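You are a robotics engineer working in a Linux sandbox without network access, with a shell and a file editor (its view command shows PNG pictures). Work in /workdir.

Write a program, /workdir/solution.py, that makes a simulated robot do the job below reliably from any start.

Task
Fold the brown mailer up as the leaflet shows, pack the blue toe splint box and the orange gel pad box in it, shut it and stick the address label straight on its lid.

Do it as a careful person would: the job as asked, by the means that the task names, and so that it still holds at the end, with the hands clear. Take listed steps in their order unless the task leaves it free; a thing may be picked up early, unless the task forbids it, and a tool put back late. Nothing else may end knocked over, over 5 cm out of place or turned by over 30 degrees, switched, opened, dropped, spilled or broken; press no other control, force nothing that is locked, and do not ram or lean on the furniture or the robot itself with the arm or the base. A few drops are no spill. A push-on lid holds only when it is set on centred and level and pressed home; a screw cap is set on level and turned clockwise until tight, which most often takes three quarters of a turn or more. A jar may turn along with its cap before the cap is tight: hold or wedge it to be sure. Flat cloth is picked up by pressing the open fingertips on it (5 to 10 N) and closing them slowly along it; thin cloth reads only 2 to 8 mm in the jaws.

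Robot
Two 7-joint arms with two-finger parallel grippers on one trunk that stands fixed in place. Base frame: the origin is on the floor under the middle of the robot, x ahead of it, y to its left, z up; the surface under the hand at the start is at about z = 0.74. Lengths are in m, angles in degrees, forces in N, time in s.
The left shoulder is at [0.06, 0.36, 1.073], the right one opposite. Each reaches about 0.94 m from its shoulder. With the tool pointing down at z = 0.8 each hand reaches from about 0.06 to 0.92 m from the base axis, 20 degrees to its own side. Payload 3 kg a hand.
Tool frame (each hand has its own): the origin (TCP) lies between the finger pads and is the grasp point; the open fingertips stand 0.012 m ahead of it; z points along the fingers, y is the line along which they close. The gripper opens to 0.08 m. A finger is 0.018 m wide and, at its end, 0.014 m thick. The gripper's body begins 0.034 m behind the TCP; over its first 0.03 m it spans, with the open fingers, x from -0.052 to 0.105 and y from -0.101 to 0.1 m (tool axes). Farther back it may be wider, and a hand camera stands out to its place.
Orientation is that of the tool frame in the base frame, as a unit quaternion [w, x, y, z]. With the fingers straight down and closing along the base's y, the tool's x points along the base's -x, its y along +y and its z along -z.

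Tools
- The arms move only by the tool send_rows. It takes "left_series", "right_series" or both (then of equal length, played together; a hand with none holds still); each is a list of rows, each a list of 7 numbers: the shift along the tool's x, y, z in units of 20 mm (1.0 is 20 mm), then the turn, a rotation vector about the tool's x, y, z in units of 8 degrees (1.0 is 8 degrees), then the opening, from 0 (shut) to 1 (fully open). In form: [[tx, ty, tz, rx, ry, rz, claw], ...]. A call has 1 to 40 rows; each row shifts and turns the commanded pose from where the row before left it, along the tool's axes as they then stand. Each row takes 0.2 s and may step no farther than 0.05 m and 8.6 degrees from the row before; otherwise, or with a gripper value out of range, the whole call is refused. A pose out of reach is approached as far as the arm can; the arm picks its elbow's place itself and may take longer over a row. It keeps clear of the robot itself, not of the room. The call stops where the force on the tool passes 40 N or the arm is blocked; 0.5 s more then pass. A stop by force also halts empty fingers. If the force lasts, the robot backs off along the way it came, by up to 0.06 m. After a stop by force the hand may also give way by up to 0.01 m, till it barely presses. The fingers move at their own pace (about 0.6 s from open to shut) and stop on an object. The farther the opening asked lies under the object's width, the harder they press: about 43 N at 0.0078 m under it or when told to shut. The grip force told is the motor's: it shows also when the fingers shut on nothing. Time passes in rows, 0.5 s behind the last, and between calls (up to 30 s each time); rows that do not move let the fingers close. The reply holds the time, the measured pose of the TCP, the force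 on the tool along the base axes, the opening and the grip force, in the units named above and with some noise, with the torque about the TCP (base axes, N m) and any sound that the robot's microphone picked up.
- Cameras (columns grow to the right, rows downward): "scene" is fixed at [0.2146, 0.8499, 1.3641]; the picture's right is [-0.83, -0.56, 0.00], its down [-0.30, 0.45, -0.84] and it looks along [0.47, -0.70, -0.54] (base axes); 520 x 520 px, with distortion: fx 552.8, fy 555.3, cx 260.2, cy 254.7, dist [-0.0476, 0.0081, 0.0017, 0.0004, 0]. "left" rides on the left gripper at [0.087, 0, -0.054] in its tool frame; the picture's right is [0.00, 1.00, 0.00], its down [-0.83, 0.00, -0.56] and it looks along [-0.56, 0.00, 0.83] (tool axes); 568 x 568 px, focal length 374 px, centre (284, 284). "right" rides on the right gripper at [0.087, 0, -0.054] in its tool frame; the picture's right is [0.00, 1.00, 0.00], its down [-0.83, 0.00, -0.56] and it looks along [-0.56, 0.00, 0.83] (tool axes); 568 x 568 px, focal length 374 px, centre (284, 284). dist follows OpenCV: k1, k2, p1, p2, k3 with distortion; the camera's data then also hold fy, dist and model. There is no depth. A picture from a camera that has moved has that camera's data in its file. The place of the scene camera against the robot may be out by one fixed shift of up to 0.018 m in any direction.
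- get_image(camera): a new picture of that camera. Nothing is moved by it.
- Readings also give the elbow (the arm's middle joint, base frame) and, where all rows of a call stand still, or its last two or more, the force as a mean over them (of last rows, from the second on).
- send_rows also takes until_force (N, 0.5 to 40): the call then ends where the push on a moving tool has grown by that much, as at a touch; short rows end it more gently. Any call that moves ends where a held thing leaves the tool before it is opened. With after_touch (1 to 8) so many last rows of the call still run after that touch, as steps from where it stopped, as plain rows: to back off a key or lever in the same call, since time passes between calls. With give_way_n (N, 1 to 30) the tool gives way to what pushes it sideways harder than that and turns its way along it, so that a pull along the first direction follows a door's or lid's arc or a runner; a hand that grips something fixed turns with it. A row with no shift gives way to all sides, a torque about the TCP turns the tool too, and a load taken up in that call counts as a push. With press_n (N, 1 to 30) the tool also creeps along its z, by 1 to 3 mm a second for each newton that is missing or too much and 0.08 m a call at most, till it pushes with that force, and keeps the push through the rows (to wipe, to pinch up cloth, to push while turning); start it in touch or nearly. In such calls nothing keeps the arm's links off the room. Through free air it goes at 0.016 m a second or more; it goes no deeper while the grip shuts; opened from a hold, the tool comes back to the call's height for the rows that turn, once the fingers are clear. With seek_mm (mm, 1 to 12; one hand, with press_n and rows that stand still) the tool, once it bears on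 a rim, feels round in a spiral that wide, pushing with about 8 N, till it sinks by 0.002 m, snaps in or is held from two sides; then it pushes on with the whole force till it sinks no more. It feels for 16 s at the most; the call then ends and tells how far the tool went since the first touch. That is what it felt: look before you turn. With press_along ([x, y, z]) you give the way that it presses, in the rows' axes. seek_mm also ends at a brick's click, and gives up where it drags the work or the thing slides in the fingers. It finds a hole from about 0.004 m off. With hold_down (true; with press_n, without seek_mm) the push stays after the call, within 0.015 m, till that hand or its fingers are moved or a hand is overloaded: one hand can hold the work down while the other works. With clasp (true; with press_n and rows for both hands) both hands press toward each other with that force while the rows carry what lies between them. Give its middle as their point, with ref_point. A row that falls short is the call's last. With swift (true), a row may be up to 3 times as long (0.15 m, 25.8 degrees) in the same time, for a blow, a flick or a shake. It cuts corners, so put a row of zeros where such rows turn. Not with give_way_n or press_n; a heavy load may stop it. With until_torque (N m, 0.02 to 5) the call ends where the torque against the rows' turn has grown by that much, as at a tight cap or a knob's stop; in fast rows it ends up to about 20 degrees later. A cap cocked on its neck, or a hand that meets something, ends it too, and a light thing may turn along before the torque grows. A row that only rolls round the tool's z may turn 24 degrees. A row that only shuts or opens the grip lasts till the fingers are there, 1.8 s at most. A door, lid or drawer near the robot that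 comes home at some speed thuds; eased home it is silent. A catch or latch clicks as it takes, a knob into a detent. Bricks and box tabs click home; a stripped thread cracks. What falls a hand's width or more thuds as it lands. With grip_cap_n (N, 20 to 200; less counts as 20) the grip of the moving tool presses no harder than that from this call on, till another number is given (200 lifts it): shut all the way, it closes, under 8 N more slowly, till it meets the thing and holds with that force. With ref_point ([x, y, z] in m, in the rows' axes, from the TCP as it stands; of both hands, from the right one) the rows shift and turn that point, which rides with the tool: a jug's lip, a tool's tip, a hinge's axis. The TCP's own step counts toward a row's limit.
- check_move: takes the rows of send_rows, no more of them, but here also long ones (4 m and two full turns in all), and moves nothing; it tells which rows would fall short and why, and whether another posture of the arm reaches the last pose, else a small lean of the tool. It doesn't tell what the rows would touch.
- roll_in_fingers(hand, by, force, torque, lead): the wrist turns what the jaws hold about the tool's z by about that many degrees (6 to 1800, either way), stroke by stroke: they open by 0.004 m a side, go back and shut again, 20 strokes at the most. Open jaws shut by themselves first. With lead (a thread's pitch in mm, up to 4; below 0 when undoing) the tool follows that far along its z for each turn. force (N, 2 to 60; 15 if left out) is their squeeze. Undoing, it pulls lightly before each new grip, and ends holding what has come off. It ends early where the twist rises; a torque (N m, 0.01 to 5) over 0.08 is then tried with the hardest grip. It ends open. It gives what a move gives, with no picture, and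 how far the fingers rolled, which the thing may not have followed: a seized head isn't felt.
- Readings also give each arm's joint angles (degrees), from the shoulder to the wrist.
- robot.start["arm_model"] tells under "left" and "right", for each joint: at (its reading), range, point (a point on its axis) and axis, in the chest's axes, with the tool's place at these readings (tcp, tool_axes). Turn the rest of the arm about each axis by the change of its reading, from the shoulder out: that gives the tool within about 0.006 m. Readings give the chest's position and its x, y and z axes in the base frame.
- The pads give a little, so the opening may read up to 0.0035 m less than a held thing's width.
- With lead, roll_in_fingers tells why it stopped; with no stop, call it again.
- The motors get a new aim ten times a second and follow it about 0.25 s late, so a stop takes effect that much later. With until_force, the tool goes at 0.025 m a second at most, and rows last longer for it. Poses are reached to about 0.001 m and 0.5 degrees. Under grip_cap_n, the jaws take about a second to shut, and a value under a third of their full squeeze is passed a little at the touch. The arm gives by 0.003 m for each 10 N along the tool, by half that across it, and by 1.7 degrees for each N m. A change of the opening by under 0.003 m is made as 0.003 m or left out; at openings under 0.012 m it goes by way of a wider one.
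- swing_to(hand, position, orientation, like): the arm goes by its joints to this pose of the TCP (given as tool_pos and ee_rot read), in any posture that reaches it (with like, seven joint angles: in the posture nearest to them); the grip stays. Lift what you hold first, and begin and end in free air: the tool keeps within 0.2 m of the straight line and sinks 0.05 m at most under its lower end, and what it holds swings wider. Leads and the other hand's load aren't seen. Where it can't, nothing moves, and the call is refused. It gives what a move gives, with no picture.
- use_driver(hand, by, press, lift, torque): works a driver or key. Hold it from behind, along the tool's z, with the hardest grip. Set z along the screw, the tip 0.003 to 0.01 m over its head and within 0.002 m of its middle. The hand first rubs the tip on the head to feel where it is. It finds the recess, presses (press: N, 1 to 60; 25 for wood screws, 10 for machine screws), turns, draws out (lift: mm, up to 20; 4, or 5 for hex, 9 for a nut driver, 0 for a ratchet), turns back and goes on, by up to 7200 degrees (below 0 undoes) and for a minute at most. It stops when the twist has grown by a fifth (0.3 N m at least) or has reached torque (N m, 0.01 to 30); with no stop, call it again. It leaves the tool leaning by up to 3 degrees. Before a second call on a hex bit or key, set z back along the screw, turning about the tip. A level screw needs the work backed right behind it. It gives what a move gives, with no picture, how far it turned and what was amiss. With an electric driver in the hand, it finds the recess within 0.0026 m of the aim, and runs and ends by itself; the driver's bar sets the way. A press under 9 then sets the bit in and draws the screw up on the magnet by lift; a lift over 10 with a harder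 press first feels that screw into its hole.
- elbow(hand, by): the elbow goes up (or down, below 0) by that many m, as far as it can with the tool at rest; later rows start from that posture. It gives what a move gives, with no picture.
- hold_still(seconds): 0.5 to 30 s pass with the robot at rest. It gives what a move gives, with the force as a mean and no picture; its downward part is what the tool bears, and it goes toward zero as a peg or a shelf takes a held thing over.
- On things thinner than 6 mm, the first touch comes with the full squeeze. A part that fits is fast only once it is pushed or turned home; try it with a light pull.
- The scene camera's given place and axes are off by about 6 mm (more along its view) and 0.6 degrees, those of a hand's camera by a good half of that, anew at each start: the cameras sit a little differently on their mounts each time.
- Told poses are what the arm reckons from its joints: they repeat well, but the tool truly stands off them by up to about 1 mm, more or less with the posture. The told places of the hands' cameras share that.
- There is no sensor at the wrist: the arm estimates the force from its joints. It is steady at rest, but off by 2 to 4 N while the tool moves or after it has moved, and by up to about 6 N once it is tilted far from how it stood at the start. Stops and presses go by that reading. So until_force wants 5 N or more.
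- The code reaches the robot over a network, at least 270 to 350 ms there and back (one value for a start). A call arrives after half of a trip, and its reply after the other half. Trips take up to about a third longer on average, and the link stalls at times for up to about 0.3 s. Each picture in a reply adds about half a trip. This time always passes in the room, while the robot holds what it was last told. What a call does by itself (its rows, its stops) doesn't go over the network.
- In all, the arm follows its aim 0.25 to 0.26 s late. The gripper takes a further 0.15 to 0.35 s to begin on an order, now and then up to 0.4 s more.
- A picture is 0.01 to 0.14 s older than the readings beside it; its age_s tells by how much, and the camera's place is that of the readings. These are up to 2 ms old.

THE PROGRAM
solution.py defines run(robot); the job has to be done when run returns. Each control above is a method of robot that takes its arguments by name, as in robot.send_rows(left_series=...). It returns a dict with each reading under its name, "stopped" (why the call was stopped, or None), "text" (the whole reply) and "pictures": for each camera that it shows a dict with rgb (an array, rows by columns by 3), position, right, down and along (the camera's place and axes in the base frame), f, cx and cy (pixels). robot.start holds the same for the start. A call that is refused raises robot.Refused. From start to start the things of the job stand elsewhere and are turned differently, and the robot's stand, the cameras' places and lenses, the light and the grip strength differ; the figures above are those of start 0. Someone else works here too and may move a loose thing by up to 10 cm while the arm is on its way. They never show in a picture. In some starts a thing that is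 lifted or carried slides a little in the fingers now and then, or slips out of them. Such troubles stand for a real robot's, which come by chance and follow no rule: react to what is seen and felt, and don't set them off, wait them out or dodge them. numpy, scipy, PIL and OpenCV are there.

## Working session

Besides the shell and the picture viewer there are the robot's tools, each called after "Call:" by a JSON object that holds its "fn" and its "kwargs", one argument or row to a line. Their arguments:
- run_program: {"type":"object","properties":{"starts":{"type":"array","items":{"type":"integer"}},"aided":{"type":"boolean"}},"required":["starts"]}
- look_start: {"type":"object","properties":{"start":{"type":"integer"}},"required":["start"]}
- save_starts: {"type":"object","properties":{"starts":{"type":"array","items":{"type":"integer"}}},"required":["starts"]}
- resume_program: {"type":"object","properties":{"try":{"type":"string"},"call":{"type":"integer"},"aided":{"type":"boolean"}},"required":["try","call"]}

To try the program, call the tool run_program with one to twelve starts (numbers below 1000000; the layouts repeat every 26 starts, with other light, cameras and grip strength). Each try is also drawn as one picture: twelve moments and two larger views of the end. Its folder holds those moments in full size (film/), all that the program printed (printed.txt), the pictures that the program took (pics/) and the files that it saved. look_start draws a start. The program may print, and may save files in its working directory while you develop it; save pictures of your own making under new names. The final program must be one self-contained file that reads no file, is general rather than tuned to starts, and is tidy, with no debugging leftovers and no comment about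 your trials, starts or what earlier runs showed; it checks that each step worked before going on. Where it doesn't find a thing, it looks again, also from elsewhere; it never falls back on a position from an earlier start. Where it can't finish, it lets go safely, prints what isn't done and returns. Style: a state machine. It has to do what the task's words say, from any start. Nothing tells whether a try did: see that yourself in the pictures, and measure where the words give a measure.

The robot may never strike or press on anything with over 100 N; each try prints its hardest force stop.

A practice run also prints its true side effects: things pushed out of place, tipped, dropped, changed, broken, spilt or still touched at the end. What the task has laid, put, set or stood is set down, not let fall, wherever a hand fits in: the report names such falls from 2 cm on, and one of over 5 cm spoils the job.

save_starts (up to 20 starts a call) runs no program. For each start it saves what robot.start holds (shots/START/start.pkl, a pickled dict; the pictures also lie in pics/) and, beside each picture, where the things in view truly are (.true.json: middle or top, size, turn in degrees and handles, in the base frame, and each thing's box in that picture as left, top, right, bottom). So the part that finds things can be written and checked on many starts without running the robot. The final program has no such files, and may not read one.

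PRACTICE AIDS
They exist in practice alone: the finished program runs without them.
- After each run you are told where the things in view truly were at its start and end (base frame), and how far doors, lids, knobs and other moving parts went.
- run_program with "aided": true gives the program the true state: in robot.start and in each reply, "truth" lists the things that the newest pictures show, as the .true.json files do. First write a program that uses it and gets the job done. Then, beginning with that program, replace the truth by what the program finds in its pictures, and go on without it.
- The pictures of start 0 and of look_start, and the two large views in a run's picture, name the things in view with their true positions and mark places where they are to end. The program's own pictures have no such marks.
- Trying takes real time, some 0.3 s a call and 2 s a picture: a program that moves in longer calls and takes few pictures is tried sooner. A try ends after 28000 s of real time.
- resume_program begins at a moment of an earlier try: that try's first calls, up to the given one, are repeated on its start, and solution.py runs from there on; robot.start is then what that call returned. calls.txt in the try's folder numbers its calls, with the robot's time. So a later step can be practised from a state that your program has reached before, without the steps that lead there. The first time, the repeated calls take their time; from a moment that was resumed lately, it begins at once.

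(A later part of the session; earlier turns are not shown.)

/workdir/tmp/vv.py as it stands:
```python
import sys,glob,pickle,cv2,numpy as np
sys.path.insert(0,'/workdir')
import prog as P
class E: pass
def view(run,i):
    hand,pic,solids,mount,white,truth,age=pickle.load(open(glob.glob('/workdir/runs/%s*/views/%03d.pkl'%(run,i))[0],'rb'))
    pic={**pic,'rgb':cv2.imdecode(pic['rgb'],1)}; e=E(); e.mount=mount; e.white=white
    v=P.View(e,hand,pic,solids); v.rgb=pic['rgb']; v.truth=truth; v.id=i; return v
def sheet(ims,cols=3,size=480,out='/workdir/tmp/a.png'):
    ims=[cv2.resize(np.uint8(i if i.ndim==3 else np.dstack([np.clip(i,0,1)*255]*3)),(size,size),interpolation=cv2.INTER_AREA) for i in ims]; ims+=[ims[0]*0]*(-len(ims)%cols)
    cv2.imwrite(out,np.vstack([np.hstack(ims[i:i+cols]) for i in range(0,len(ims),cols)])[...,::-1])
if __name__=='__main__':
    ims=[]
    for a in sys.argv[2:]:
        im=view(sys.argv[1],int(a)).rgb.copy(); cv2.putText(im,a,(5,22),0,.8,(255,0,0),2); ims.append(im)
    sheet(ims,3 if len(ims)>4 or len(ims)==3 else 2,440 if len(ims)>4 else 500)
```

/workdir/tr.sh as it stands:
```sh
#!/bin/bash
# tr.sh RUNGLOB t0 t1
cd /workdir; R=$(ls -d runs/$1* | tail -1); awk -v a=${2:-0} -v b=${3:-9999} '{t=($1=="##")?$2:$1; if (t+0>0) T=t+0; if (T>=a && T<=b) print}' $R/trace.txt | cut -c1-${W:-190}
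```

```bash
cd /workdir && ./tr.sh 081 561 627 | cut -c1-140; ./tr.sh 081 676 732 | cut -c1-140;  python3 tmp/vv.py 081 22 23 26 28 32 44
```

```text
 561.2  R15 (88 -5 30) F(-4 -2 6) g34.0 J73,33,-27,126,33,27,36 Router=89 Rtop=63 Rinner=94 M(481 100 -105 t0)
 562.3  R1 (89 -2 29) F(-4 -3 3) g34.0 back=80 Rtop=61 Rinner=99 M(481 100 -105 t1)
 564.4  R4 (89 -2 28) F(-4 -2 2) g11.1 Rinner=114
 566.6  R3 (90 -2 23) F(-0 -1 4) g9.2 back=81 Router=90 Rinner=119 M(481 101 -105 t0)
##   567 TEXT stopped in row 3 (right hand): the held thing left the tool; the commanded pose is now the measured one
 567.9  R2 (90 -2 23) F(0 -1 6) g9.2 M(480 100 -105 t0)
 569.0  R1 (90 -2 21) F(1 -3 9) g9.2 M(481 101 -105 t0)
 570.0  R1 (89 -2 21) F(3 -4 15) g9.2
 571.1  R1 (89 -1 21) F(4 -4 22) g9.6 Rtop=65 Rinner=114
 572.2  R1 (89 -1 21) F(6 -5 26) g10.0 Rtop=67 Rinner=112
 573.4  R1 (89 -1 20) F(7 -6 29) g10.4 Rtop=69 Rinner=110
 574.4  R1 (89 -1 20) F(6 -4 32) g10.4
 576.8 wait R0 (88 -1 21) F(5 -4 31) g10.4 M(481 102 -105 t0)
 579.2 wait L0 (-60 -57 31) F(-4 -0 -2) g3.0 R0 (88 -1 21) F(5 -3 31) g10.4
 581.6 wait L0 (-60 -57 31) F(-4 -0 -2) g3.0 R0 (88 -1 21) F(6 -4 31) g10.4
 583.9 wait L0 (-60 -57 31) F(-4 0 -2) g3.0 R0 (88 -1 21) F(5 -3 31) g10.4
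 586.4 wait L0 (-60 -57 31) F(-5 -0 -2) g3.0 R0 (88 -1 21) F(5 -3 30) g10.4
 588.7 wait L0 (-60 -57 31) F(-5 -0 -2) g3.0 R0 (88 -1 21) F(5 -3 31) g10.4
 591.1 wait L0 (-60 -57 32) F(-5 -0 -2) g3.0 R0 (88 -1 21) F(5 -3 30) g10.4
 593.5 wait L0 (-60 -57 32) F(-5 0 -2) g3.0 R0 (88 -0 21) F(4 -3 31) g10.0
 595.2  R4 (90 -2 21) F(-2 -1 3) g9.2 M(481 101 -105 t0)
##   595 TEXT stopped in row 4 (right hand): the held thing left the tool; the commanded pose is now the measured one
 596.3  R1 (90 -2 21) F(-2 -2 2) g9.2
 597.7  R1 (90 -2 21) F(-3 -1 2) g34.4 Rtop=62 Rinner=102 M(480 101 -105 t0)
 599.0  R2 (90 -2 28) F(-2 -1 1) g34.4 Router=89 Rtop=59 M(480 100 -105 t0)
 600.5  R1 (90 -2 28) F(-2 -1 2) g8.9 Router=90 Rtop=61 Rinner=119 M(480 101 -105 t0)
 607.4 wait
 609.2  R1 (90 -2 28) F(-2 -2 2) g15.9 Rinner=114 M(480 100 -105 t0)
 612.2  R4 (90 -2 28) F(-3 -2 1) g9.2 Rinner=118
 613.7  R3 (89 -2 24) F(0 -2 7) g9.2 M(481 101 -105 t0)
 614.8  R1 (89 -2 21) F(0 -1 7) g9.2 Rtop=62 M(480 101 -105 t0)
 615.9  R1 (89 -2 21) F(3 -4 14) g9.2 Rtop=66 Rinner=114 M(481 101 -105 t0)
 617.0  R1 (89 -2 20) F(3 -3 19) g9.6 Rtop=70 Rinner=110
 618.0  R1 (89 -2 20) F(5 -4 26) g9.6 Rtop=72 Rinner=108
 619.1  R1 (89 -1 20) F(6 -5 28) g10.4 back=83 Rtop=75 Rinner=104
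 620.2  R1 (88 -1 19) F(7 -6 31) g10.4 Rtop=79 Rinner=100 M(481 102 -105 t0)
 622.7 wait L0 (-60 -57 32) F(-4 -0 -2) g3.0 R0 (88 -1 19) F(6 -5 30) g10.4 back=88
##   623 TEXT heard: click, click
 624.2  R4 (89 -1 19) F(-1 -2 3) g9.6 Rtop=81
##   624 TEXT stopped in row 2 (right hand): the held thing left the tool; the commanded pose is now the measured one
 625.5  R2 (90 -2 20) F(-4 -1 0) g9.6 M(480 101 -105 t0)
 627.0  R1 (90 -2 21) F(-2 -1 1) g33.7 M(481 102 -105 t0)
 676.8  L15 (-90 -7 29) F(2 -0 1) g34.0 J62,23,-19,143,25,17,19 Ltop=99 Linner=58 M(425 -9 -90 t0)
 677.9  L1 (-90 -4 28) F(3 -2 0) g34.0
 680.5  L4 (-90 -3 30) F(1 -1 3) g11.5 Ltop=69 Linner=106 M(425 -10 -90 t0)
 682.0  L3 (-91 -2 26) F(-3 -2 9) g10.7 Linner=108
 683.0  L1 (-90 -2 24) F(-1 1 8) g10.4
 684.1  L1 (-91 -2 20) F(-1 -0 9) g10.4
 685.2  L1 (-91 -2 20) F(-4 -4 18) g10.4
 686.3  L1 (-90 -2 20) F(-4 -4 27) g10.4
 687.4  L1 (-90 -2 20) F(-5 -5 30) g10.4
 688.4  L1 (-90 -2 20) F(-5 -6 32) g10.4
 690.8 wait L0 (-90 -2 20) F(-5 -5 32) g10.4
 693.2 wait L0 (-90 -2 20) F(-4 -5 31) g10.4
 695.5 wait L0 (-90 -1 20) F(-4 -5 32) g10.4
 698.1 wait L0 (-90 -1 20) F(-4 -5 31) g10.4
 700.5 wait L0 (-90 -1 20) F(-4 -4 32) g10.4
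 702.9 wait L0 (-90 -1 20) F(-4 -4 32) g10.4
 705.2 wait L0 (-90 -1 20) F(-4 -4 30) g10.4
 706.3  L1 (-90 -1 20) F(-4 -4 32) g10.4 M(426 -10 -90 t0)
 708.0  L4 (-91 -3 21) F(-1 1 -0) g10.0 M(425 -10 -90 t0)
 709.3  L1 (-91 -3 22) F(-1 -1 -1) g34.4 M(425 -9 -90 t0)
 710.6  L2 (-90 -3 28) F(-0 -1 -1) g34.4 M(425 -10 -90 t0)
 712.1  L1 (-91 -3 28) F(-1 -1 -1) g9.2
 719.0 wait Linner=110
 720.7  L1 (-90 -3 28) F(0 -1 -1) g16.3 M(425 -9 -90 t0)
 722.6  L4 (-91 -3 28) F(-1 -1 -1) g9.2 M(425 -10 -90 t0)
 724.1  L3 (-91 -2 25) F(-2 -1 6) g9.6 Ltop=80 Linner=100
##   724 TEXT heard: click, click
 725.1  L1 (-90 -2 22) F(-2 -2 6) g9.6
 726.3  L1 (-91 -2 19) F(-2 -2 8) g9.6
 727.4  L1 (-90 -2 19) F(-5 -1 13) g9.6
 728.5  L1 (-90 -2 19) F(-3 -3 18) g9.6
 730.0  L3 (-91 -3 20) F(-2 0 -3) g9.6 M(425 -9 -90 t0)
 731.4  L1 (-91 -3 22) F(0 -1 -1) g33.7 Linner=98
```

View /workdir/tmp/a.png

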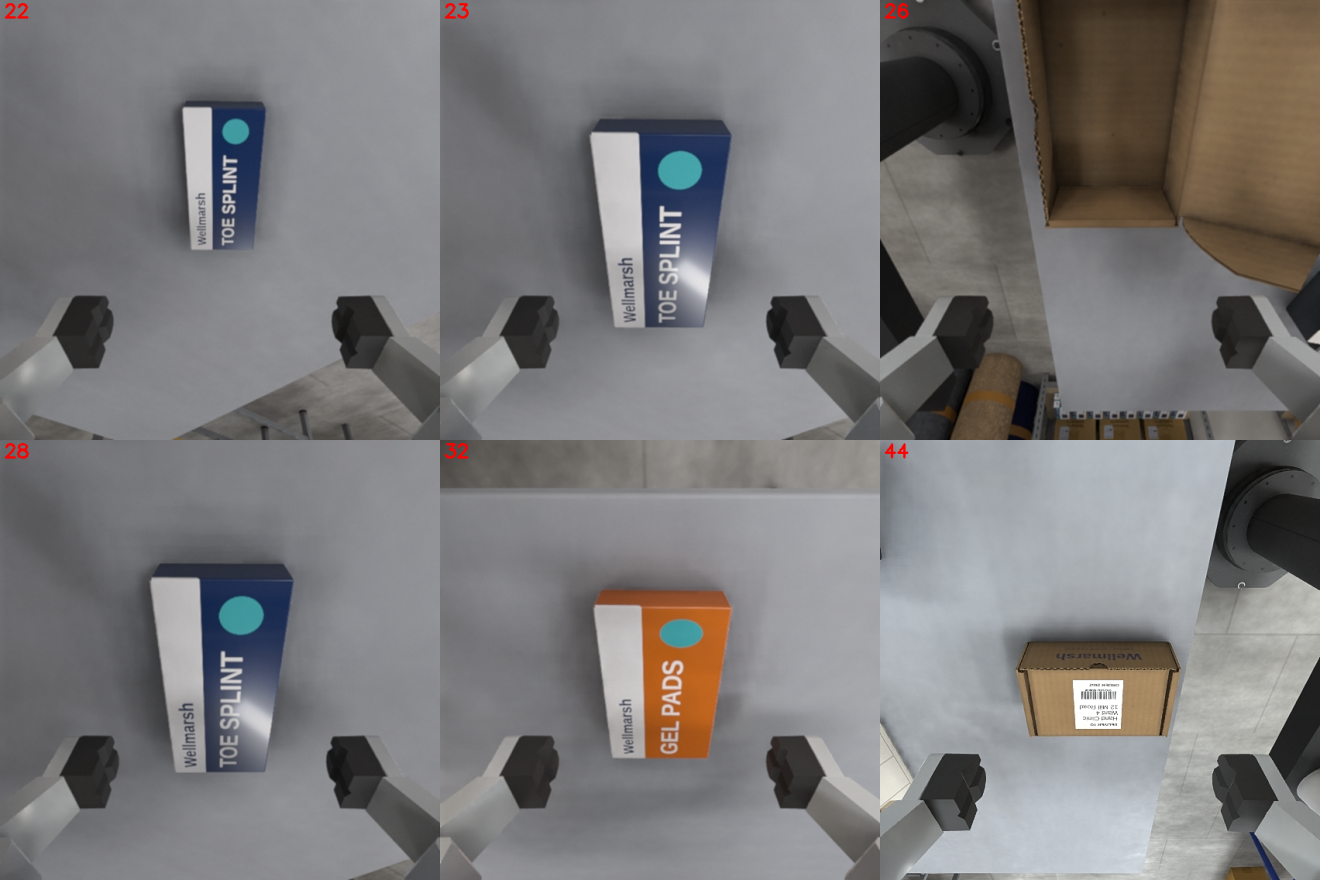

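```bash
cd /workdir; wc -l src/*.py; cat src/4_job.py
```

```text
  397 src/1_motion.py
  404 src/2_vision.py
  246 src/3_plan.py
  613 src/4_job.py
 1660 total


# ---------------------------------------------------------------- the job

class State(Enum):
    SURVEY = 'find the things'
    CLEAR = 'move the two boxes out of the way'
    WINGS = 'crease the wings of the lid'
    TUCK = 'crease the tuck flap'
    BACK_WALL = 'raise the back wall'
    FRONT_WALL = 'raise the front wall'
    LEFT_EARS = 'fold the left ears in'
    RIGHT_EARS = 'fold the right ears in'
    RIGHT_WALL = 'roll the right wall in'
    LEFT_WALL = 'roll the left wall in'
    PACK_BLUE = 'pack the toe splint box'
    PACK_ORANGE = 'pack the gel pad box'
    SHUT = 'shut the lid'
    LABEL = 'lay the label on the lid'
    DAB = 'press the label down'
    DONE = 'done'


TRIES = 4


def require(condition, trouble):
    if not condition:
        raise Setback(trouble)


class Job:
    """Each state looks, acts and checks, and returns the next one. After a Setback the hands
    are drawn clear and the state begins anew."""

    def __init__(self, robot):
        self.arms = Arms(robot)
        self.eyes = Eyes(self.arms)
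        self.state, self.tries = State.SURVEY, 0
        self.table = self.mailer = None
        self.taken_at = None        # the pose at which the left hand took the box that it carries

    def run(self):
        while self.state is not State.DONE and self.tries < TRIES:
            try:
                self.step()
            except (Setback, self.arms.robot.Refused) as trouble:
                print('Could not %s: %s.' % (self.state.value, trouble))
                self.tries += 1
                self.draw_clear()
        states = list(State)
        undone = [state.value for state in states[states.index(self.state):-1]]
        print('Not done: %s.' % '; '.join(undone) if undone else 'The mailer is packed, shut and labelled.')

    def step(self):
        if self.tries and self.table:
            self.watch()
        self.state, self.tries = getattr(self, self.state.name.lower())(), 0

    def draw_clear(self):
        """Sets down what is carried, opens the fingers and draws both hands back and up."""
        arms = self.arms
        arms.bearing.clear()
        for hand in sorted(HANDS, key=lambda h: (arms.opening(h) < 7, -arms.aim[h].height)):
            try:
                if hand == 'left' and self.taken_at:
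                    self.put_down(self.taken_at, self.headroom())
                arms.aim[hand] = arms.measured(hand)
                arms.grip(hand, max(arms.opening(hand), 30), grip_cap_n=200)
                back = arms.aim[hand].backed(60 if arms.aim[hand].height < 200 else 0)
                arms.move(hand, [back, back.raised(max(0, 200 - back.height)).but(lean=(0, 0))], 12)
            except (Setback, arms.robot.Refused) as trouble:
                print('The %s hand is not clear: %s.' % (hand, trouble))

    # ------------------------------------------------------------ looking

    def views_from(self, height=250, **poses):
        self.arms.travel(height, **poses)
        return self.eyes.views(list(poses))

    def scan(self):
        """Four views of the whole table, from other places at each new try."""
        dx, dy = 0.05 * ray(130 * self.tries) * bool(self.tries)
        return [view for x, left, right, spin in ((0.45, 0.35, -0.2, 0), (0.6, 0.33, -0.15, 60)) for view in
                self.views_from(left=overhead(np.array([x + dx, left + dy]), 270, spin=spin),
                                right=overhead(np.array([x + dx, right + dy]), 270, spin=-spin))]

    def look(self, views, fresh=None):
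        """Updates the mailer from the views; fresh holds the angles expected of hinges that have just been folded."""
        found = track_mailer(views, self.mailer, fresh or {})
        require(found, 'the mailer is not in sight')
        self.mailer = found

    def retire(self, *hands):
        """Takes these hands, or both, to the places from which they watch the mailer."""
        arms = self.arms
        goals = {hand: lookout(hand, frame_of(self.mailer).at(0, PIVOT)) for hand in hands or HANDS}
        arms.release({hand: arms.aim[hand].above(self.headroom(arms.aim[hand], goal)) for hand, goal in goals.items()})
        for hand, goal in goals.items():
            arms.swing(hand, goal)

    def watch(self, fresh=None):
        """Looks at the mailer with both hands, if need be a second time from farther apart."""
        self.retire()
        views = self.eyes.views()
        try:
            self.look(views, fresh)
        except Setback:
            self.look(views + self.scan(), fresh)

    def has_moved(self, views):
        """Whether somebody has moved the mailer; if so, its new place is noted."""
        found = track_mailer(views, self.mailer, {})
        require(found, 'the mailer is not in sight')
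        moved = apart(found, self.mailer) > 10 or abs(found['yaw'] - self.mailer['yaw']) > 4
        if moved:
            self.mailer = found
        return moved

    def confirm(self, hand):
        require(not self.has_moved(self.eyes.views([hand])), 'the mailer has moved')

    def require_angle(self, hinge, low, high):
        name = hinge if isinstance(hinge, str) else hinge[0]
        require(low <= self.mailer[hinge] <= high, 'the %s stands at %.0f degrees' % (name, self.mailer[hinge]))

    def headroom(self, *poses):
        """A height at which the fingertips pass over the feeder and the mailer, or over its parts along these poses."""
        corners = np.vstack(MAILER.solids(self.mailer))
        if poses:
            line = np.linspace(poses[0].tip, poses[-1].tip, 12)
            corners = corners[cdist(corners[:, :2], line[:, :2]).min(1) < 0.15]
        return max(120, (corners[:, 2].max(initial=0) - TABLE) * 1000 + 45)

    def survey(self):
        views = self.scan()
        mailer = search(MAILER, views, [view.brown for view in views], {'x': 620, 'y': 60, 'yaw': 0}, 264, 180, 12)
        middle = frame_of(mailer).at(0, PIVOT)
        across = self.views_from(**{hand: lookout(hand, middle, 0.14) for hand in HANDS})
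        behind = self.views_from(200, **{hand: overhead(np.array([0.68, middle[1] + 0.15 * sense]), 200, spin=-150 * sense)
                                         for hand, sense in OUTWARD.items()})
        every = views + across + behind
        masks = [view.brown for view in every]
        mailer, _ = fit(MAILER, every, masks, mailer, ROUGH, (24, 12))
        self.mailer, share = fit(MAILER, every, masks, mailer, ROUGH, (12, 6, 4, 3), self.eyes.mount)
        require(share > 0.7, 'the mailer is not in sight')
        edge = table_edge(views[:2] + across, 0, np.arange(0.3, 0.56, 0.001), np.arange(-0.4, 0.5, 0.004))
        require(edge, "the table's front edge is not in sight")
        left = table_edge(views[2:3], 1, np.arange(0.5, 0.95, 0.002), np.arange(edge + 0.03, edge + 0.6, 0.004))
        require(left, "the table's left edge is not in sight")
        table = Table(edge, left)
        table.things = {name: find_good(views[::2], name, table.bounds) or find_good(every, name, table.bounds)
                        for name in GOODS}
        table.things['feeder'] = find_feeder(views[1::2], table.bounds)
        for name, state in table.things.items():
            require(state, 'the %s box is not in sight' % name)
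        table.choose_lane()
        self.table = table
        return State.CLEAR

    # ------------------------------------------------------------ the two boxes

    def find(self, name):
        """Hovers over a box till it is seen right below the left hand."""
        things, bounds = self.table.things, self.table.bounds
        for _ in range(4):
            before = things[name]
            views = self.views_from(self.headroom(), left=grasp_pose(before, 80).raised(111))
            found = find_good(views, name, bounds) or find_good(self.scan(), name, bounds)
            require(found, 'the %s box is not in sight' % name)
            things[name] = found
            if apart(found, before) < 25:
                return
        raise Setback('the %s box does not keep its place' % name)

    def pick(self, name):
        arms, state = self.arms, self.table.things[name]
        room = min(clearance(other, size, border(state, GOODS[name])).min() for other, size in self.table.others(name))
        grasp = grasp_pose(state, 76 if room > 35 else 62)
        arms.travel(0, left=grasp.raised(35))
        found = find_good(self.eyes.views(['left']), name, self.table.bounds)
        require(found and apart(found, state) < 15, 'the %s box has moved' % name)
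        arms.feel('left', grasp)
        arms.grip('left', 0, grip_cap_n=20)
        require(abs(arms.opening('left') + 1.5 - GOODS[name][1]) < 4, 'the %s box is not in the fingers' % name)
        self.taken_at = arms.aim['left']
        self.carry(name, self.taken_at.raised(30))

    def carry(self, name, keys, step=20):
        self.arms.move('left', keys, step)
        if self.arms.opening('left') < GOODS[name][1] - 8:
            self.taken_at = None
            raise Setback('the %s box slipped out of the fingers' % name)

    def put_down(self, pose, height):
        arms, self.taken_at = self.arms, None
        arms.travel(height, left=pose.but(gap=0).raised(12))
        arms.move('left', pose.but(gap=0), 4, until_force=8)
        arms.grip('left', 66, grip_cap_n=200)
        arms.lift('left', 40)

    def clear(self):
        table = self.table
        for name in sorted(GOODS, key=lambda name: -table.things[name]['y']):
            if table.in_the_way(name, table.things[name]) > -15:
                self.find(name)
            if table.in_the_way(name, table.things[name]) > 0:
                spot = table.parking(name, self.mailer)
                self.pick(name)
                self.carry(name, grasp_pose(spot, 0).raised(30))
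                table.things[name] = spot
                self.put_down(grasp_pose(spot, 0), 0)
                self.find(name)
                require(table.in_the_way(name, table.things[name]) < 15, 'the %s box is still in the way' % name)
        return State.WINGS

    # ------------------------------------------------------------ the flat blank

    def place(self, goal, slack=1):
        """Drags the blank to goal and returns its frame there."""
        for _ in range(12):
            frame = frame_of(self.mailer, goal.side)
            off = [*(goal.centre - frame.centre)[:2] * 1000, wrap(goal.yaw - frame.yaw)]
            if (np.abs(off) < slack * np.array([3.5, 10, 1.5])).all():
                return frame
            self.drag(*self.table.plan_drag(self.mailer, goal))
        raise Setback('the mailer does not come to its place')

    def drag(self, end, hand, u):
        """One stroke toward end, with the open fingers pressed on the card while the other hand watches."""
        arms, watcher = self.arms, other(hand)
        frames = glide(frame_of(self.mailer), end, 6, 1.8, PIVOT)
        frames = [frame for frame in frames if abs(frame.yaw - frames[0].yaw) < 101]
        spots, way = np.array([frame.at(u, 0) for frame in frames]), frames[-1].yaw - frames[0].yaw
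        first = frames[0].pose((u, 0, 9), 90 if 'back' in self.mailer else 0, gap=78)
        outermost = max([*spots, frames[-1].at(0, PIVOT)], key=lambda spot: spot[1] * OUTWARD[watcher])
        near = np.linalg.norm(arms.aim[hand].tip - first.tip) < 0.06
        arms.travel(30 if near else self.headroom(), **{
            hand: first.but(spin=wrap(first.spin, SPIN_MID[hand] - way / 2, 180)),
            watcher: lookout(watcher, (frames[-1].at(0, PIVOT)[0], outermost[1]))})
        arms.press(hand, 21, 6)
        if not near:
            self.confirm(watcher)
        pressed, last = arms.aim[hand], spots[-1] - spots[-2]
        spots[-1] += 0.0025 * last / (np.linalg.norm(last) + 1e-4)        # the arm and the pads give a little
        arms.move(hand, [pressed.but(tip=spot + UP * pressed.height / 1000,
                                     spin=pressed.spin + 1.06 * (frame.yaw - frames[0].yaw))
                         for spot, frame in zip(spots[1:], frames[1:])])
        self.mailer.update(state_of(frames[-1]))
        arms.lift(hand, 30)
        self.look(self.eyes.views([watcher]))

    def approach(self, hand, keys):
        """The keys, led by a pose above the first to which the hand can swing from its lookout."""
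        start = lookout(hand, frame_of(self.mailer).at(0, PIVOT))
        return [keys[0].above(self.headroom(start, keys[0]))] + keys

    def pin(self, hand, pose, force, work):
        """Holds the blank down with one hand, checks its place with the other and takes that to its work."""
        arms, work = self.arms, self.approach(other(hand), work)
        self.retire()
        arms.enter(hand, self.approach(hand, [pose]), work)
        arms.move(hand, [pose.raised(50), pose], 25)
        arms.press(hand, force, 6)
        self.confirm(other(hand))
        arms.enter(other(hand), work)

    def crease(self, hand, hold, pose_at, length, deep, seconds):
        """While the other hand presses at hold, gets under an overhanging flap and bends it to deep,
        so that it springs back to about upright."""
        arms, outside, last = self.arms, pose_at(-16, length + 12), pose_at(60)
        self.pin(other(hand), hold, 21, [outside] + arc(pose_at, -16, deep, 20) + [last, last.above(120)])
        arms.move(hand, outside.raised(32))
        arms.feel(hand, outside)
        arms.move(hand, pose_at(-16), 12)
        arms.move(hand, arc(pose_at, -16, deep))
        arms.wait(seconds)
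        arms.move(hand, arc(pose_at, deep, 60))
        arms.lift(other(hand), 30)

    def wings(self):
        for side in (1, -1):
            if self.mailer.get(('wing', side), 0) < 79:
                frame = self.place(self.table.station(155, 90, side), 1.6)
                worker, holder = hands_of(frame)
                hold = frame.pose((-44, 113, 10), 180, (-15 * (holder == 'right'), 0), 44)
                self.crease(worker, hold, partial(wing_pose, frame), 51, 145 + 5 * self.tries, 5 + 5 * self.tries)
                self.watch({('wing', side): 86})
        for side in (1, -1):
            self.require_angle(('wing', side), 79, 100)
        return State.TUCK

    def tuck(self):
        frame = self.place(self.table.station(32, 0, -1))
        hold = frame.pose((-20, 144, 12), -90, (0, -24), 50)
        self.crease('left', hold, partial(tuck_pose, frame), 55, 160, 10 + 8 * self.tries)
        self.watch({'tuck': 98})
        self.require_angle('tuck', 75, 115)
        return State.BACK_WALL

    def back_wall(self):
        """Led by the tuck flap, the lid and the back wall first rise as one. A push along them then bends
        the lid back, and the lid pushes the wall over far enough to stay upright."""
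        arms, frame = self.arms, self.place(self.table.station(32, 0, -1), 3)

        def straight(*keys):
            return [tuck_pinch(frame, span * ray(rise), slope) for rise, span, slope in keys]

        def bent(*keys):
            return [tuck_pinch(frame, BACK_SPAN * ray(wall) + LID_SPAN * ray(lid), slope) for wall, lid, slope in keys]
        wall = self.mailer.get('back', 0)
        lid = wall + self.mailer.get('lid', 0)
        pinch = bent((wall, lid, min(lid + self.mailer['tuck'], 90)))[0].but(gap=42)
        rise = straight(*[key for key in ((7, 171, 90), (15, 171, 92), (25, 171, 95), (35, 171, 98), (48, 171, 95),
                                          (60, 171, 98), (72, 171, 92), (80, 171, 86)) if key[0] > wall])
        sink = straight((72, 171, 80), (60, 171, 70), (48, 171, 60), (35, 171, 52), (22, 171, 46))
        over = bent((90, 25, 70), (105, 33, 70), (120, 40, 68), (135, 44, 65), (150, 46, 65), (165, 48, 65))
        self.pin('right', frame.pose((-25, -26, 12), -90, (0, -25), 80), 22, [pinch.backed(50), pinch] + rise + sink + over)
        arms.move('left', pinch.backed(50))
        arms.move('left', pinch, 12)
        self.pinch('left', 'the tuck flap', CARD)
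        if wall - lid < 25:
            arms.move('left', rise + rise[-1:] * 10 + sink, 12)
            for pose in straight(*[(22, span, 46) for span in (163, 159, 155, 151)]):
                arms.move('left', pose, 12)
            arms.move('left', bent((66, 3, 55), (78, 14, 66)), 6)
        arms.move('left', over, 6)
        arms.wait(8 + 5 * self.tries)
        arms.move('left', bent((150, 46, 65), (135, 42, 65), (115, 36, 68), (100, 31, 72), (88, 27, 78)), 6)
        arms.grip('left', 36)
        arms.move('left', arms.aim['left'].backed(50))
        arms.lift('right', 20)
        self.mailer.update({('back ear', side): -42 for side in (1, -1)})
        self.watch({'back': 85, 'lid': -62, 'tuck': 49})
        self.require_angle('back', 68, 100)
        return State.FRONT_WALL

    def front_wall(self):
        frame = self.place(self.table.station(32, 0, -1), 3)
        self.crease('right', frame.pose((-111, 21, 10), 90, gap=80), partial(front_pose, frame), 60, 139, 28)
        self.watch({'front': 79})
        self.require_angle('front', 62, 100)
        return State.LEFT_EARS

    # ------------------------------------------------------------ the ends

    def pinch(self, hand, what, thickness):
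        self.arms.send({hand: [self.arms.aim[hand].but(gap=0)] * 3})
        require(abs(self.arms.opening(hand) - thickness) < 0.3 * thickness + 0.7, what + ' is not in the fingers')

    def way_out(self, pinch):
        return [pinch.backed(50), pinch.backed(50).above(self.headroom(pinch)).but(lean=(0, 0))]

    def let_go(self, hand):
        self.retire(other(hand))
        self.arms.grip(hand, 34)
        self.arms.move(hand, self.way_out(self.arms.aim[hand]), 20)

    def hold(self, goal, work=None, lean=(0, 0)):
        """Pinches the front wall with the holding hand of goal and slides the mailer there by it,
        in a posture that leaves the other hand room for its work."""
        arms, (hand, worker), frame = self.arms, hands_of(goal), frame_of(self.mailer, goal.side)
        steps = glide(frame, Frame(goal.centre, wrap(goal.yaw, frame.yaw)), 15, 6)
        slide, pinch = [front_pinch(step, lean) for step in steps], frame.shifted(front_pinch(frame, lean, 34), v=-4)
        self.retire()
        arms.enter(hand, self.approach(hand, [pinch.backed(45)] + slide), work, self.way_out(slide[-1]))
        arms.move(hand, pinch.backed(45))
        self.confirm(worker)
        arms.move(hand, [pinch, front_pinch(frame, lean, 34)], 15)
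        self.pinch(hand, 'the front wall', CARD)
        arms.move(hand, slide)
        self.mailer.update(state_of(goal))
        require(arms.opening(hand) > CARD / 2, 'the front wall slipped out of the fingers')

    def fold_ears(self, side):
        arms, frame = self.arms, self.table.station(110, -90, side) if side < 0 else self.table.station(80, -105, 1, -30)
        holder, hand = hands_of(frame)
        ways = {ear: ear_paths(frame, ear) for ear in EAR_SWEEPS}
        self.hold(frame, sum(ways['front ear'], []), (-22, -4))       # leaning out, so that the ear clears the base
        for ear, (come, sweep, leave) in ways.items():
            if self.mailer.get((ear, side), 0) < 65:
                arms.enter(hand, come + sweep + leave)
                arms.move(hand, come[1])
                arms.move(hand, sweep[0], 15)
                arms.move(hand, sweep[1:], 9)
                arms.wait(3 + 5 * self.tries)
                arms.move(hand, leave, 12)
                self.retire(hand)
        self.let_go(holder)
        self.watch({(ear, side): 83 for ear in ways})
        for ear in ways:
            self.require_angle((ear, side), 65, 180)

    def left_ears(self):
        self.fold_ears(-1)
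        return State.RIGHT_EARS

    def right_ears(self):
        self.fold_ears(1)
        return State.RIGHT_WALL

    def roll_wall(self, side):
        arms, frame = self.arms, self.table.station(25, -90, side, 110) if side < 0 else self.table.station(80, -105)
        holder, hand = hands_of(frame)
        under, up, over, down = roll_paths(frame)
        out = [wall_pose(frame, 32, 34, 95), wall_pose(frame, 90, 34, 95), wall_pose(frame, 120, 34, 167)]
        way = [under[0].above(120), *under, *up, *over, *down, wall_pose(frame, 20, 34), *out]
        self.hold(frame, way, (-22, 0))
        arms.enter(hand, way)
        arms.move(hand, under[0])
        arms.feel(hand, under[1])
        arms.move(hand, under[2], 12)
        arms.move(hand, up)
        arms.move(hand, over, 6)
        arms.move(hand, down, 6, 5)
        latched = self.latch(hand, frame)
        arms.move(hand, out, 12)
        self.let_go(holder)
        self.watch({(panel, side): 90 for panel in ('outer', 'top', 'inner')})
        require(latched, 'the tabs of the wall did not click home')
        self.require_angle(('outer', side), 75, 105)

    def latch(self, hand, frame):
        """Bears down on the double wall with the palm, while the fingers keep its tabs over their slots.
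        Returns whether they have clicked home."""
        arms = self.arms
        arms.heard = ''
        for attempt in range(TRIES):
            arms.move(hand, wall_pose(frame, 28, 34), 6)
            if attempt:
                arms.grip(hand, 0)
                arms.wait(6)
                arms.grip(hand, 16)
            arms.send({hand: [wall_pose(frame, 28, 9.5 - attempt / 2)] * 4})
            arms.move(hand, arms.aim[hand].raised(-6), 3)
            for _ in range(14):
                missing = (20 if 'click' in arms.heard else 33) - np.linalg.norm(arms.force(hand))
                if missing > 2 and arms.aim[hand].height > 5:
                    arms.move(hand, arms.aim[hand].raised(-min(missing / 4, 3)))
                elif 'click' in arms.heard:
                    break
                else:
                    arms.wait(1.5)
            arms.move(hand, wall_pose(frame, 21, arms.aim[hand].gap), 4)
            arms.grip(hand, 34)
            if 'click' in arms.heard:
                return True
        return False

    def right_wall(self):
        self.roll_wall(1)
        return State.LEFT_WALL

    def left_wall(self):
        self.roll_wall(-1)
        self.mailer['back'] = 90
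        return State.PACK_BLUE

    # ------------------------------------------------------------ packing, shutting and labelling

    def bring(self, goal):
        """Slides the folded mailer to goal, unless it is there, and returns its frame."""
        frame = frame_of(self.mailer)
        if np.linalg.norm(goal.centre - frame.centre) > 0.015 or abs(wrap(goal.yaw - frame.yaw)) > 8:
            self.hold(goal.sided(-1))
            self.let_go('right')
            self.watch({'lid': self.mailer['lid']})
        return frame_of(self.mailer, goal.side)

    def packed(self, name, frame, under):
        """Whether the box is seen lying in the mailer."""
        x, y, _ = frame.at(0, 0)
        views = self.views_from(self.headroom(), left=frame.pose((30, -10, 200), 180, gap=80))
        return bool(find_good(views, name, (x - 0.04, x + 0.04, y - 0.05, y + 0.05), under))

    def pack(self, name, under):
        """Lays a box in the mailer, on the height under. It comes in from the side, below the open lid."""
        arms, frame = self.arms, self.bring(self.table.station(90, -90))
        if self.tries and self.packed(name, frame, under):
            return
        self.find(name)
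        self.pick(name)

        def pose(u, v, w, lean=0):
            return frame.pose((u, v, w), 180, (0, lean))
        u, v, _ = frame.of(arms.aim['left'].tip)
        self.carry(name, [pose(min(u, -230), v, 42), pose(-210, -35, 45)])
        self.confirm('right')
        self.carry(name, [pose(-180, -35, 95), pose(-20, -35, 95, -4), pose(0, 2, 85, -8)])
        arms.move('left', pose(0, 2, max(27, under + 12), -8), 6)
        self.taken_at = None
        arms.grip('left', GOODS[name][1] + 5.5, grip_cap_n=200)
        arms.move('left', [arms.aim['left'].backed(60), pose(-20, -35, 100).but(gap=60)], 15)
        require(self.packed(name, frame, under), 'the %s box is not in the mailer' % name)

    def pack_blue(self):
        self.pack('blue', CARD)
        return State.PACK_ORANGE

    def pack_orange(self):
        self.pack('orange', CARD + GOODS['blue'][2])
        return State.SHUT

    def shut(self):
        """While the right hand holds the mailer, the left raises the lid and bends the tuck flap
        between its fingers, so that the flap goes in behind the front wall."""
        arms, frame = self.arms, self.bring(self.table.station(125, 0, -1))
        pinch, behind = side_pinch(frame, 24), straddle_pose(frame, 27, 44)
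        come = self.approach('left', [frame.shifted(behind, v=130), frame.shifted(behind, v=40)])
        bend = [straddle_pose(frame, *key) for key in (
            (27, 44), (42, 52), (58, 57), (72, 62), (84, 72), (90, 88), (92, 104), (94, 126))]
        lower = [straddle_pose(frame, *key) for key in (
            (110, 126), (124, 126), (136, 126), (146, 124), (152, 122), (156, 118))]
        close = [lid_pose(frame, *key) for key in ((157, -18, 64), (164, -6, 66), (172, 4, 66), (180, 8, 66))]
        self.retire()
        arms.enter('right', self.approach('right', [pinch.backed(70), pinch]), come + bend, [pinch.backed(100)])
        arms.move('right', [pinch.backed(70), pinch.backed(40)])
        self.confirm('left')
        arms.move('right', pinch, 12)
        self.pinch('right', 'the side wall', 9)
        arms.enter('left', come + bend, after=lower + close)
        arms.move('left', come)
        arms.move('left', bend, 8)
        arms.wait(5 + 5 * self.tries)
        arms.grip('right', 20)
        arms.move('right', [pinch.backed(30), pinch.backed(100)], 25)
        arms.swing('right', lookout('right', frame.centre, 0.28))
        arms.move('left', lower, 5)
        arms.move('left', close, 4)
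        arms.move('left', arms.aim['left'].raised(-6), 2)
        arms.wait(10)
        arms.move('left', arms.aim['left'].raised(30), 5)
        self.mailer.update({('wing', side): 90 for side in (1, -1)})
        self.watch({'lid': 90, 'tuck': 90})
        self.require_angle('lid', 84, 100)
        return State.LABEL

    def find_label(self):
        table = self.table
        for back, spin in ((0.03, 0), (0.05, 40), (0.05, -40)):
            spot = frame_of(table.things['feeder']).at(0, -LABEL_OUT)
            views = self.views_from(200, right=overhead(spot, 200, back, spin))
            table.things['feeder'] = find_feeder(views, table.bounds) or find_feeder(self.scan()[1::2], table.bounds)
            require(table.things['feeder'], 'the feeder is not in sight')
            label = find_label(views, table.things['feeder'])
            if label:
                return frame_of(label)
        raise Setback('there is no label on the feeder')

    def take_label(self):
        """Takes the label in the way that the arm can follow best. Returns the skew and the side of the camera."""
        arms, label = self.arms, self.find_label()

        def keys(grasp):
            return sum([*taking_paths(label, *grasp), *laying_paths(frame_of(self.mailer), *grasp)], [])

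        def merit(grasp):
            return max([own for own, _ in arms.courses('right', keys(grasp))], default=-np.inf) - abs(grasp[0]) / 5
        grasp = max(itertools.product((0, 15, -15, 30, -30), (0, 180)), key=merit)
        reach, peel = taking_paths(label, *grasp)
        arms.enter('right', keys(grasp))
        arms.move('right', reach[:2], 20)
        arms.feel('right', reach[2])
        arms.move('right', peel[:1] * 4 + peel[1:3], 4)
        arms.move('right', peel[3])
        require(arms.opening('right') > 0.15, 'the label is not in the fingers')
        return grasp

    def label(self):
        """Sees how the label sits in the fingers, lays its far end on the lid and holds that while they let go."""
        arms, (skew, camera) = self.arms, self.take_label()
        for _ in range(TRIES):
            frame = frame_of(self.mailer)
            hover, _, _ = laying_paths(frame, skew, camera)
            arms.move('right', hover)
            arms.enter('left', [lookout('left', frame.centre, 0.06), dab_pose(frame, 60, 90), dab_pose(frame, 30, 70)])
            views = self.eyes.views(['left'])
            if not self.has_moved(views):
                break
        held = Frame(hover[1].tip, frame.yaw)
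        seen = label_over_lid(views, Frame(held.at(0, LABEL_GRIP), frame.yaw), hover[1].height, -35)
        label = frame_of(seen) if seen else Frame(held.at(0, LABEL_GRIP), frame.yaw)
        _, lower, leave = laying_paths(frame, skew + frame.yaw - label.yaw, camera, label.of(held.centre))
        arms.move('right', [lower[0].raised(12), lower[0]], 12)
        arms.move('right', lower[1:], 3)
        arms.move('left', [dab_pose(frame, 90, 150), dab_pose(frame, 60, 90), dab_pose(frame, 30, 70)], 15)
        arms.press('left', 12, 6)
        arms.move('right', leave[:4], 3)
        arms.move('right', leave[4:])
        arms.lift('left', 15)
        return State.DAB

    def dab(self):
        arms, frame = self.arms, frame_of(self.mailer)
        arms.travel(70, left=dab_pose(frame, 32, 75))
        for v in range(32, -41, -12):
            arms.move('left', dab_pose(frame, v, 70), 10)
            arms.press('left', 12, 7)
            arms.lift('left', 14)
        self.retire('left')
        arms.move('right', arms.aim['right'].above(200))
        self.retire('right')
        views = self.eyes.views()
        self.look(views)
        frame = frame_of(self.mailer)
        label = label_over_lid(views, frame, LID_HINGE[1], 0)
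        require(label, 'the label is not seen on the lid')
        require(abs(label['yaw'] - frame.yaw) < 4 and apart(label, self.mailer) < 15, 'the label is not straight')
        return State.DONE


def run(robot):
    Job(robot).run()
```

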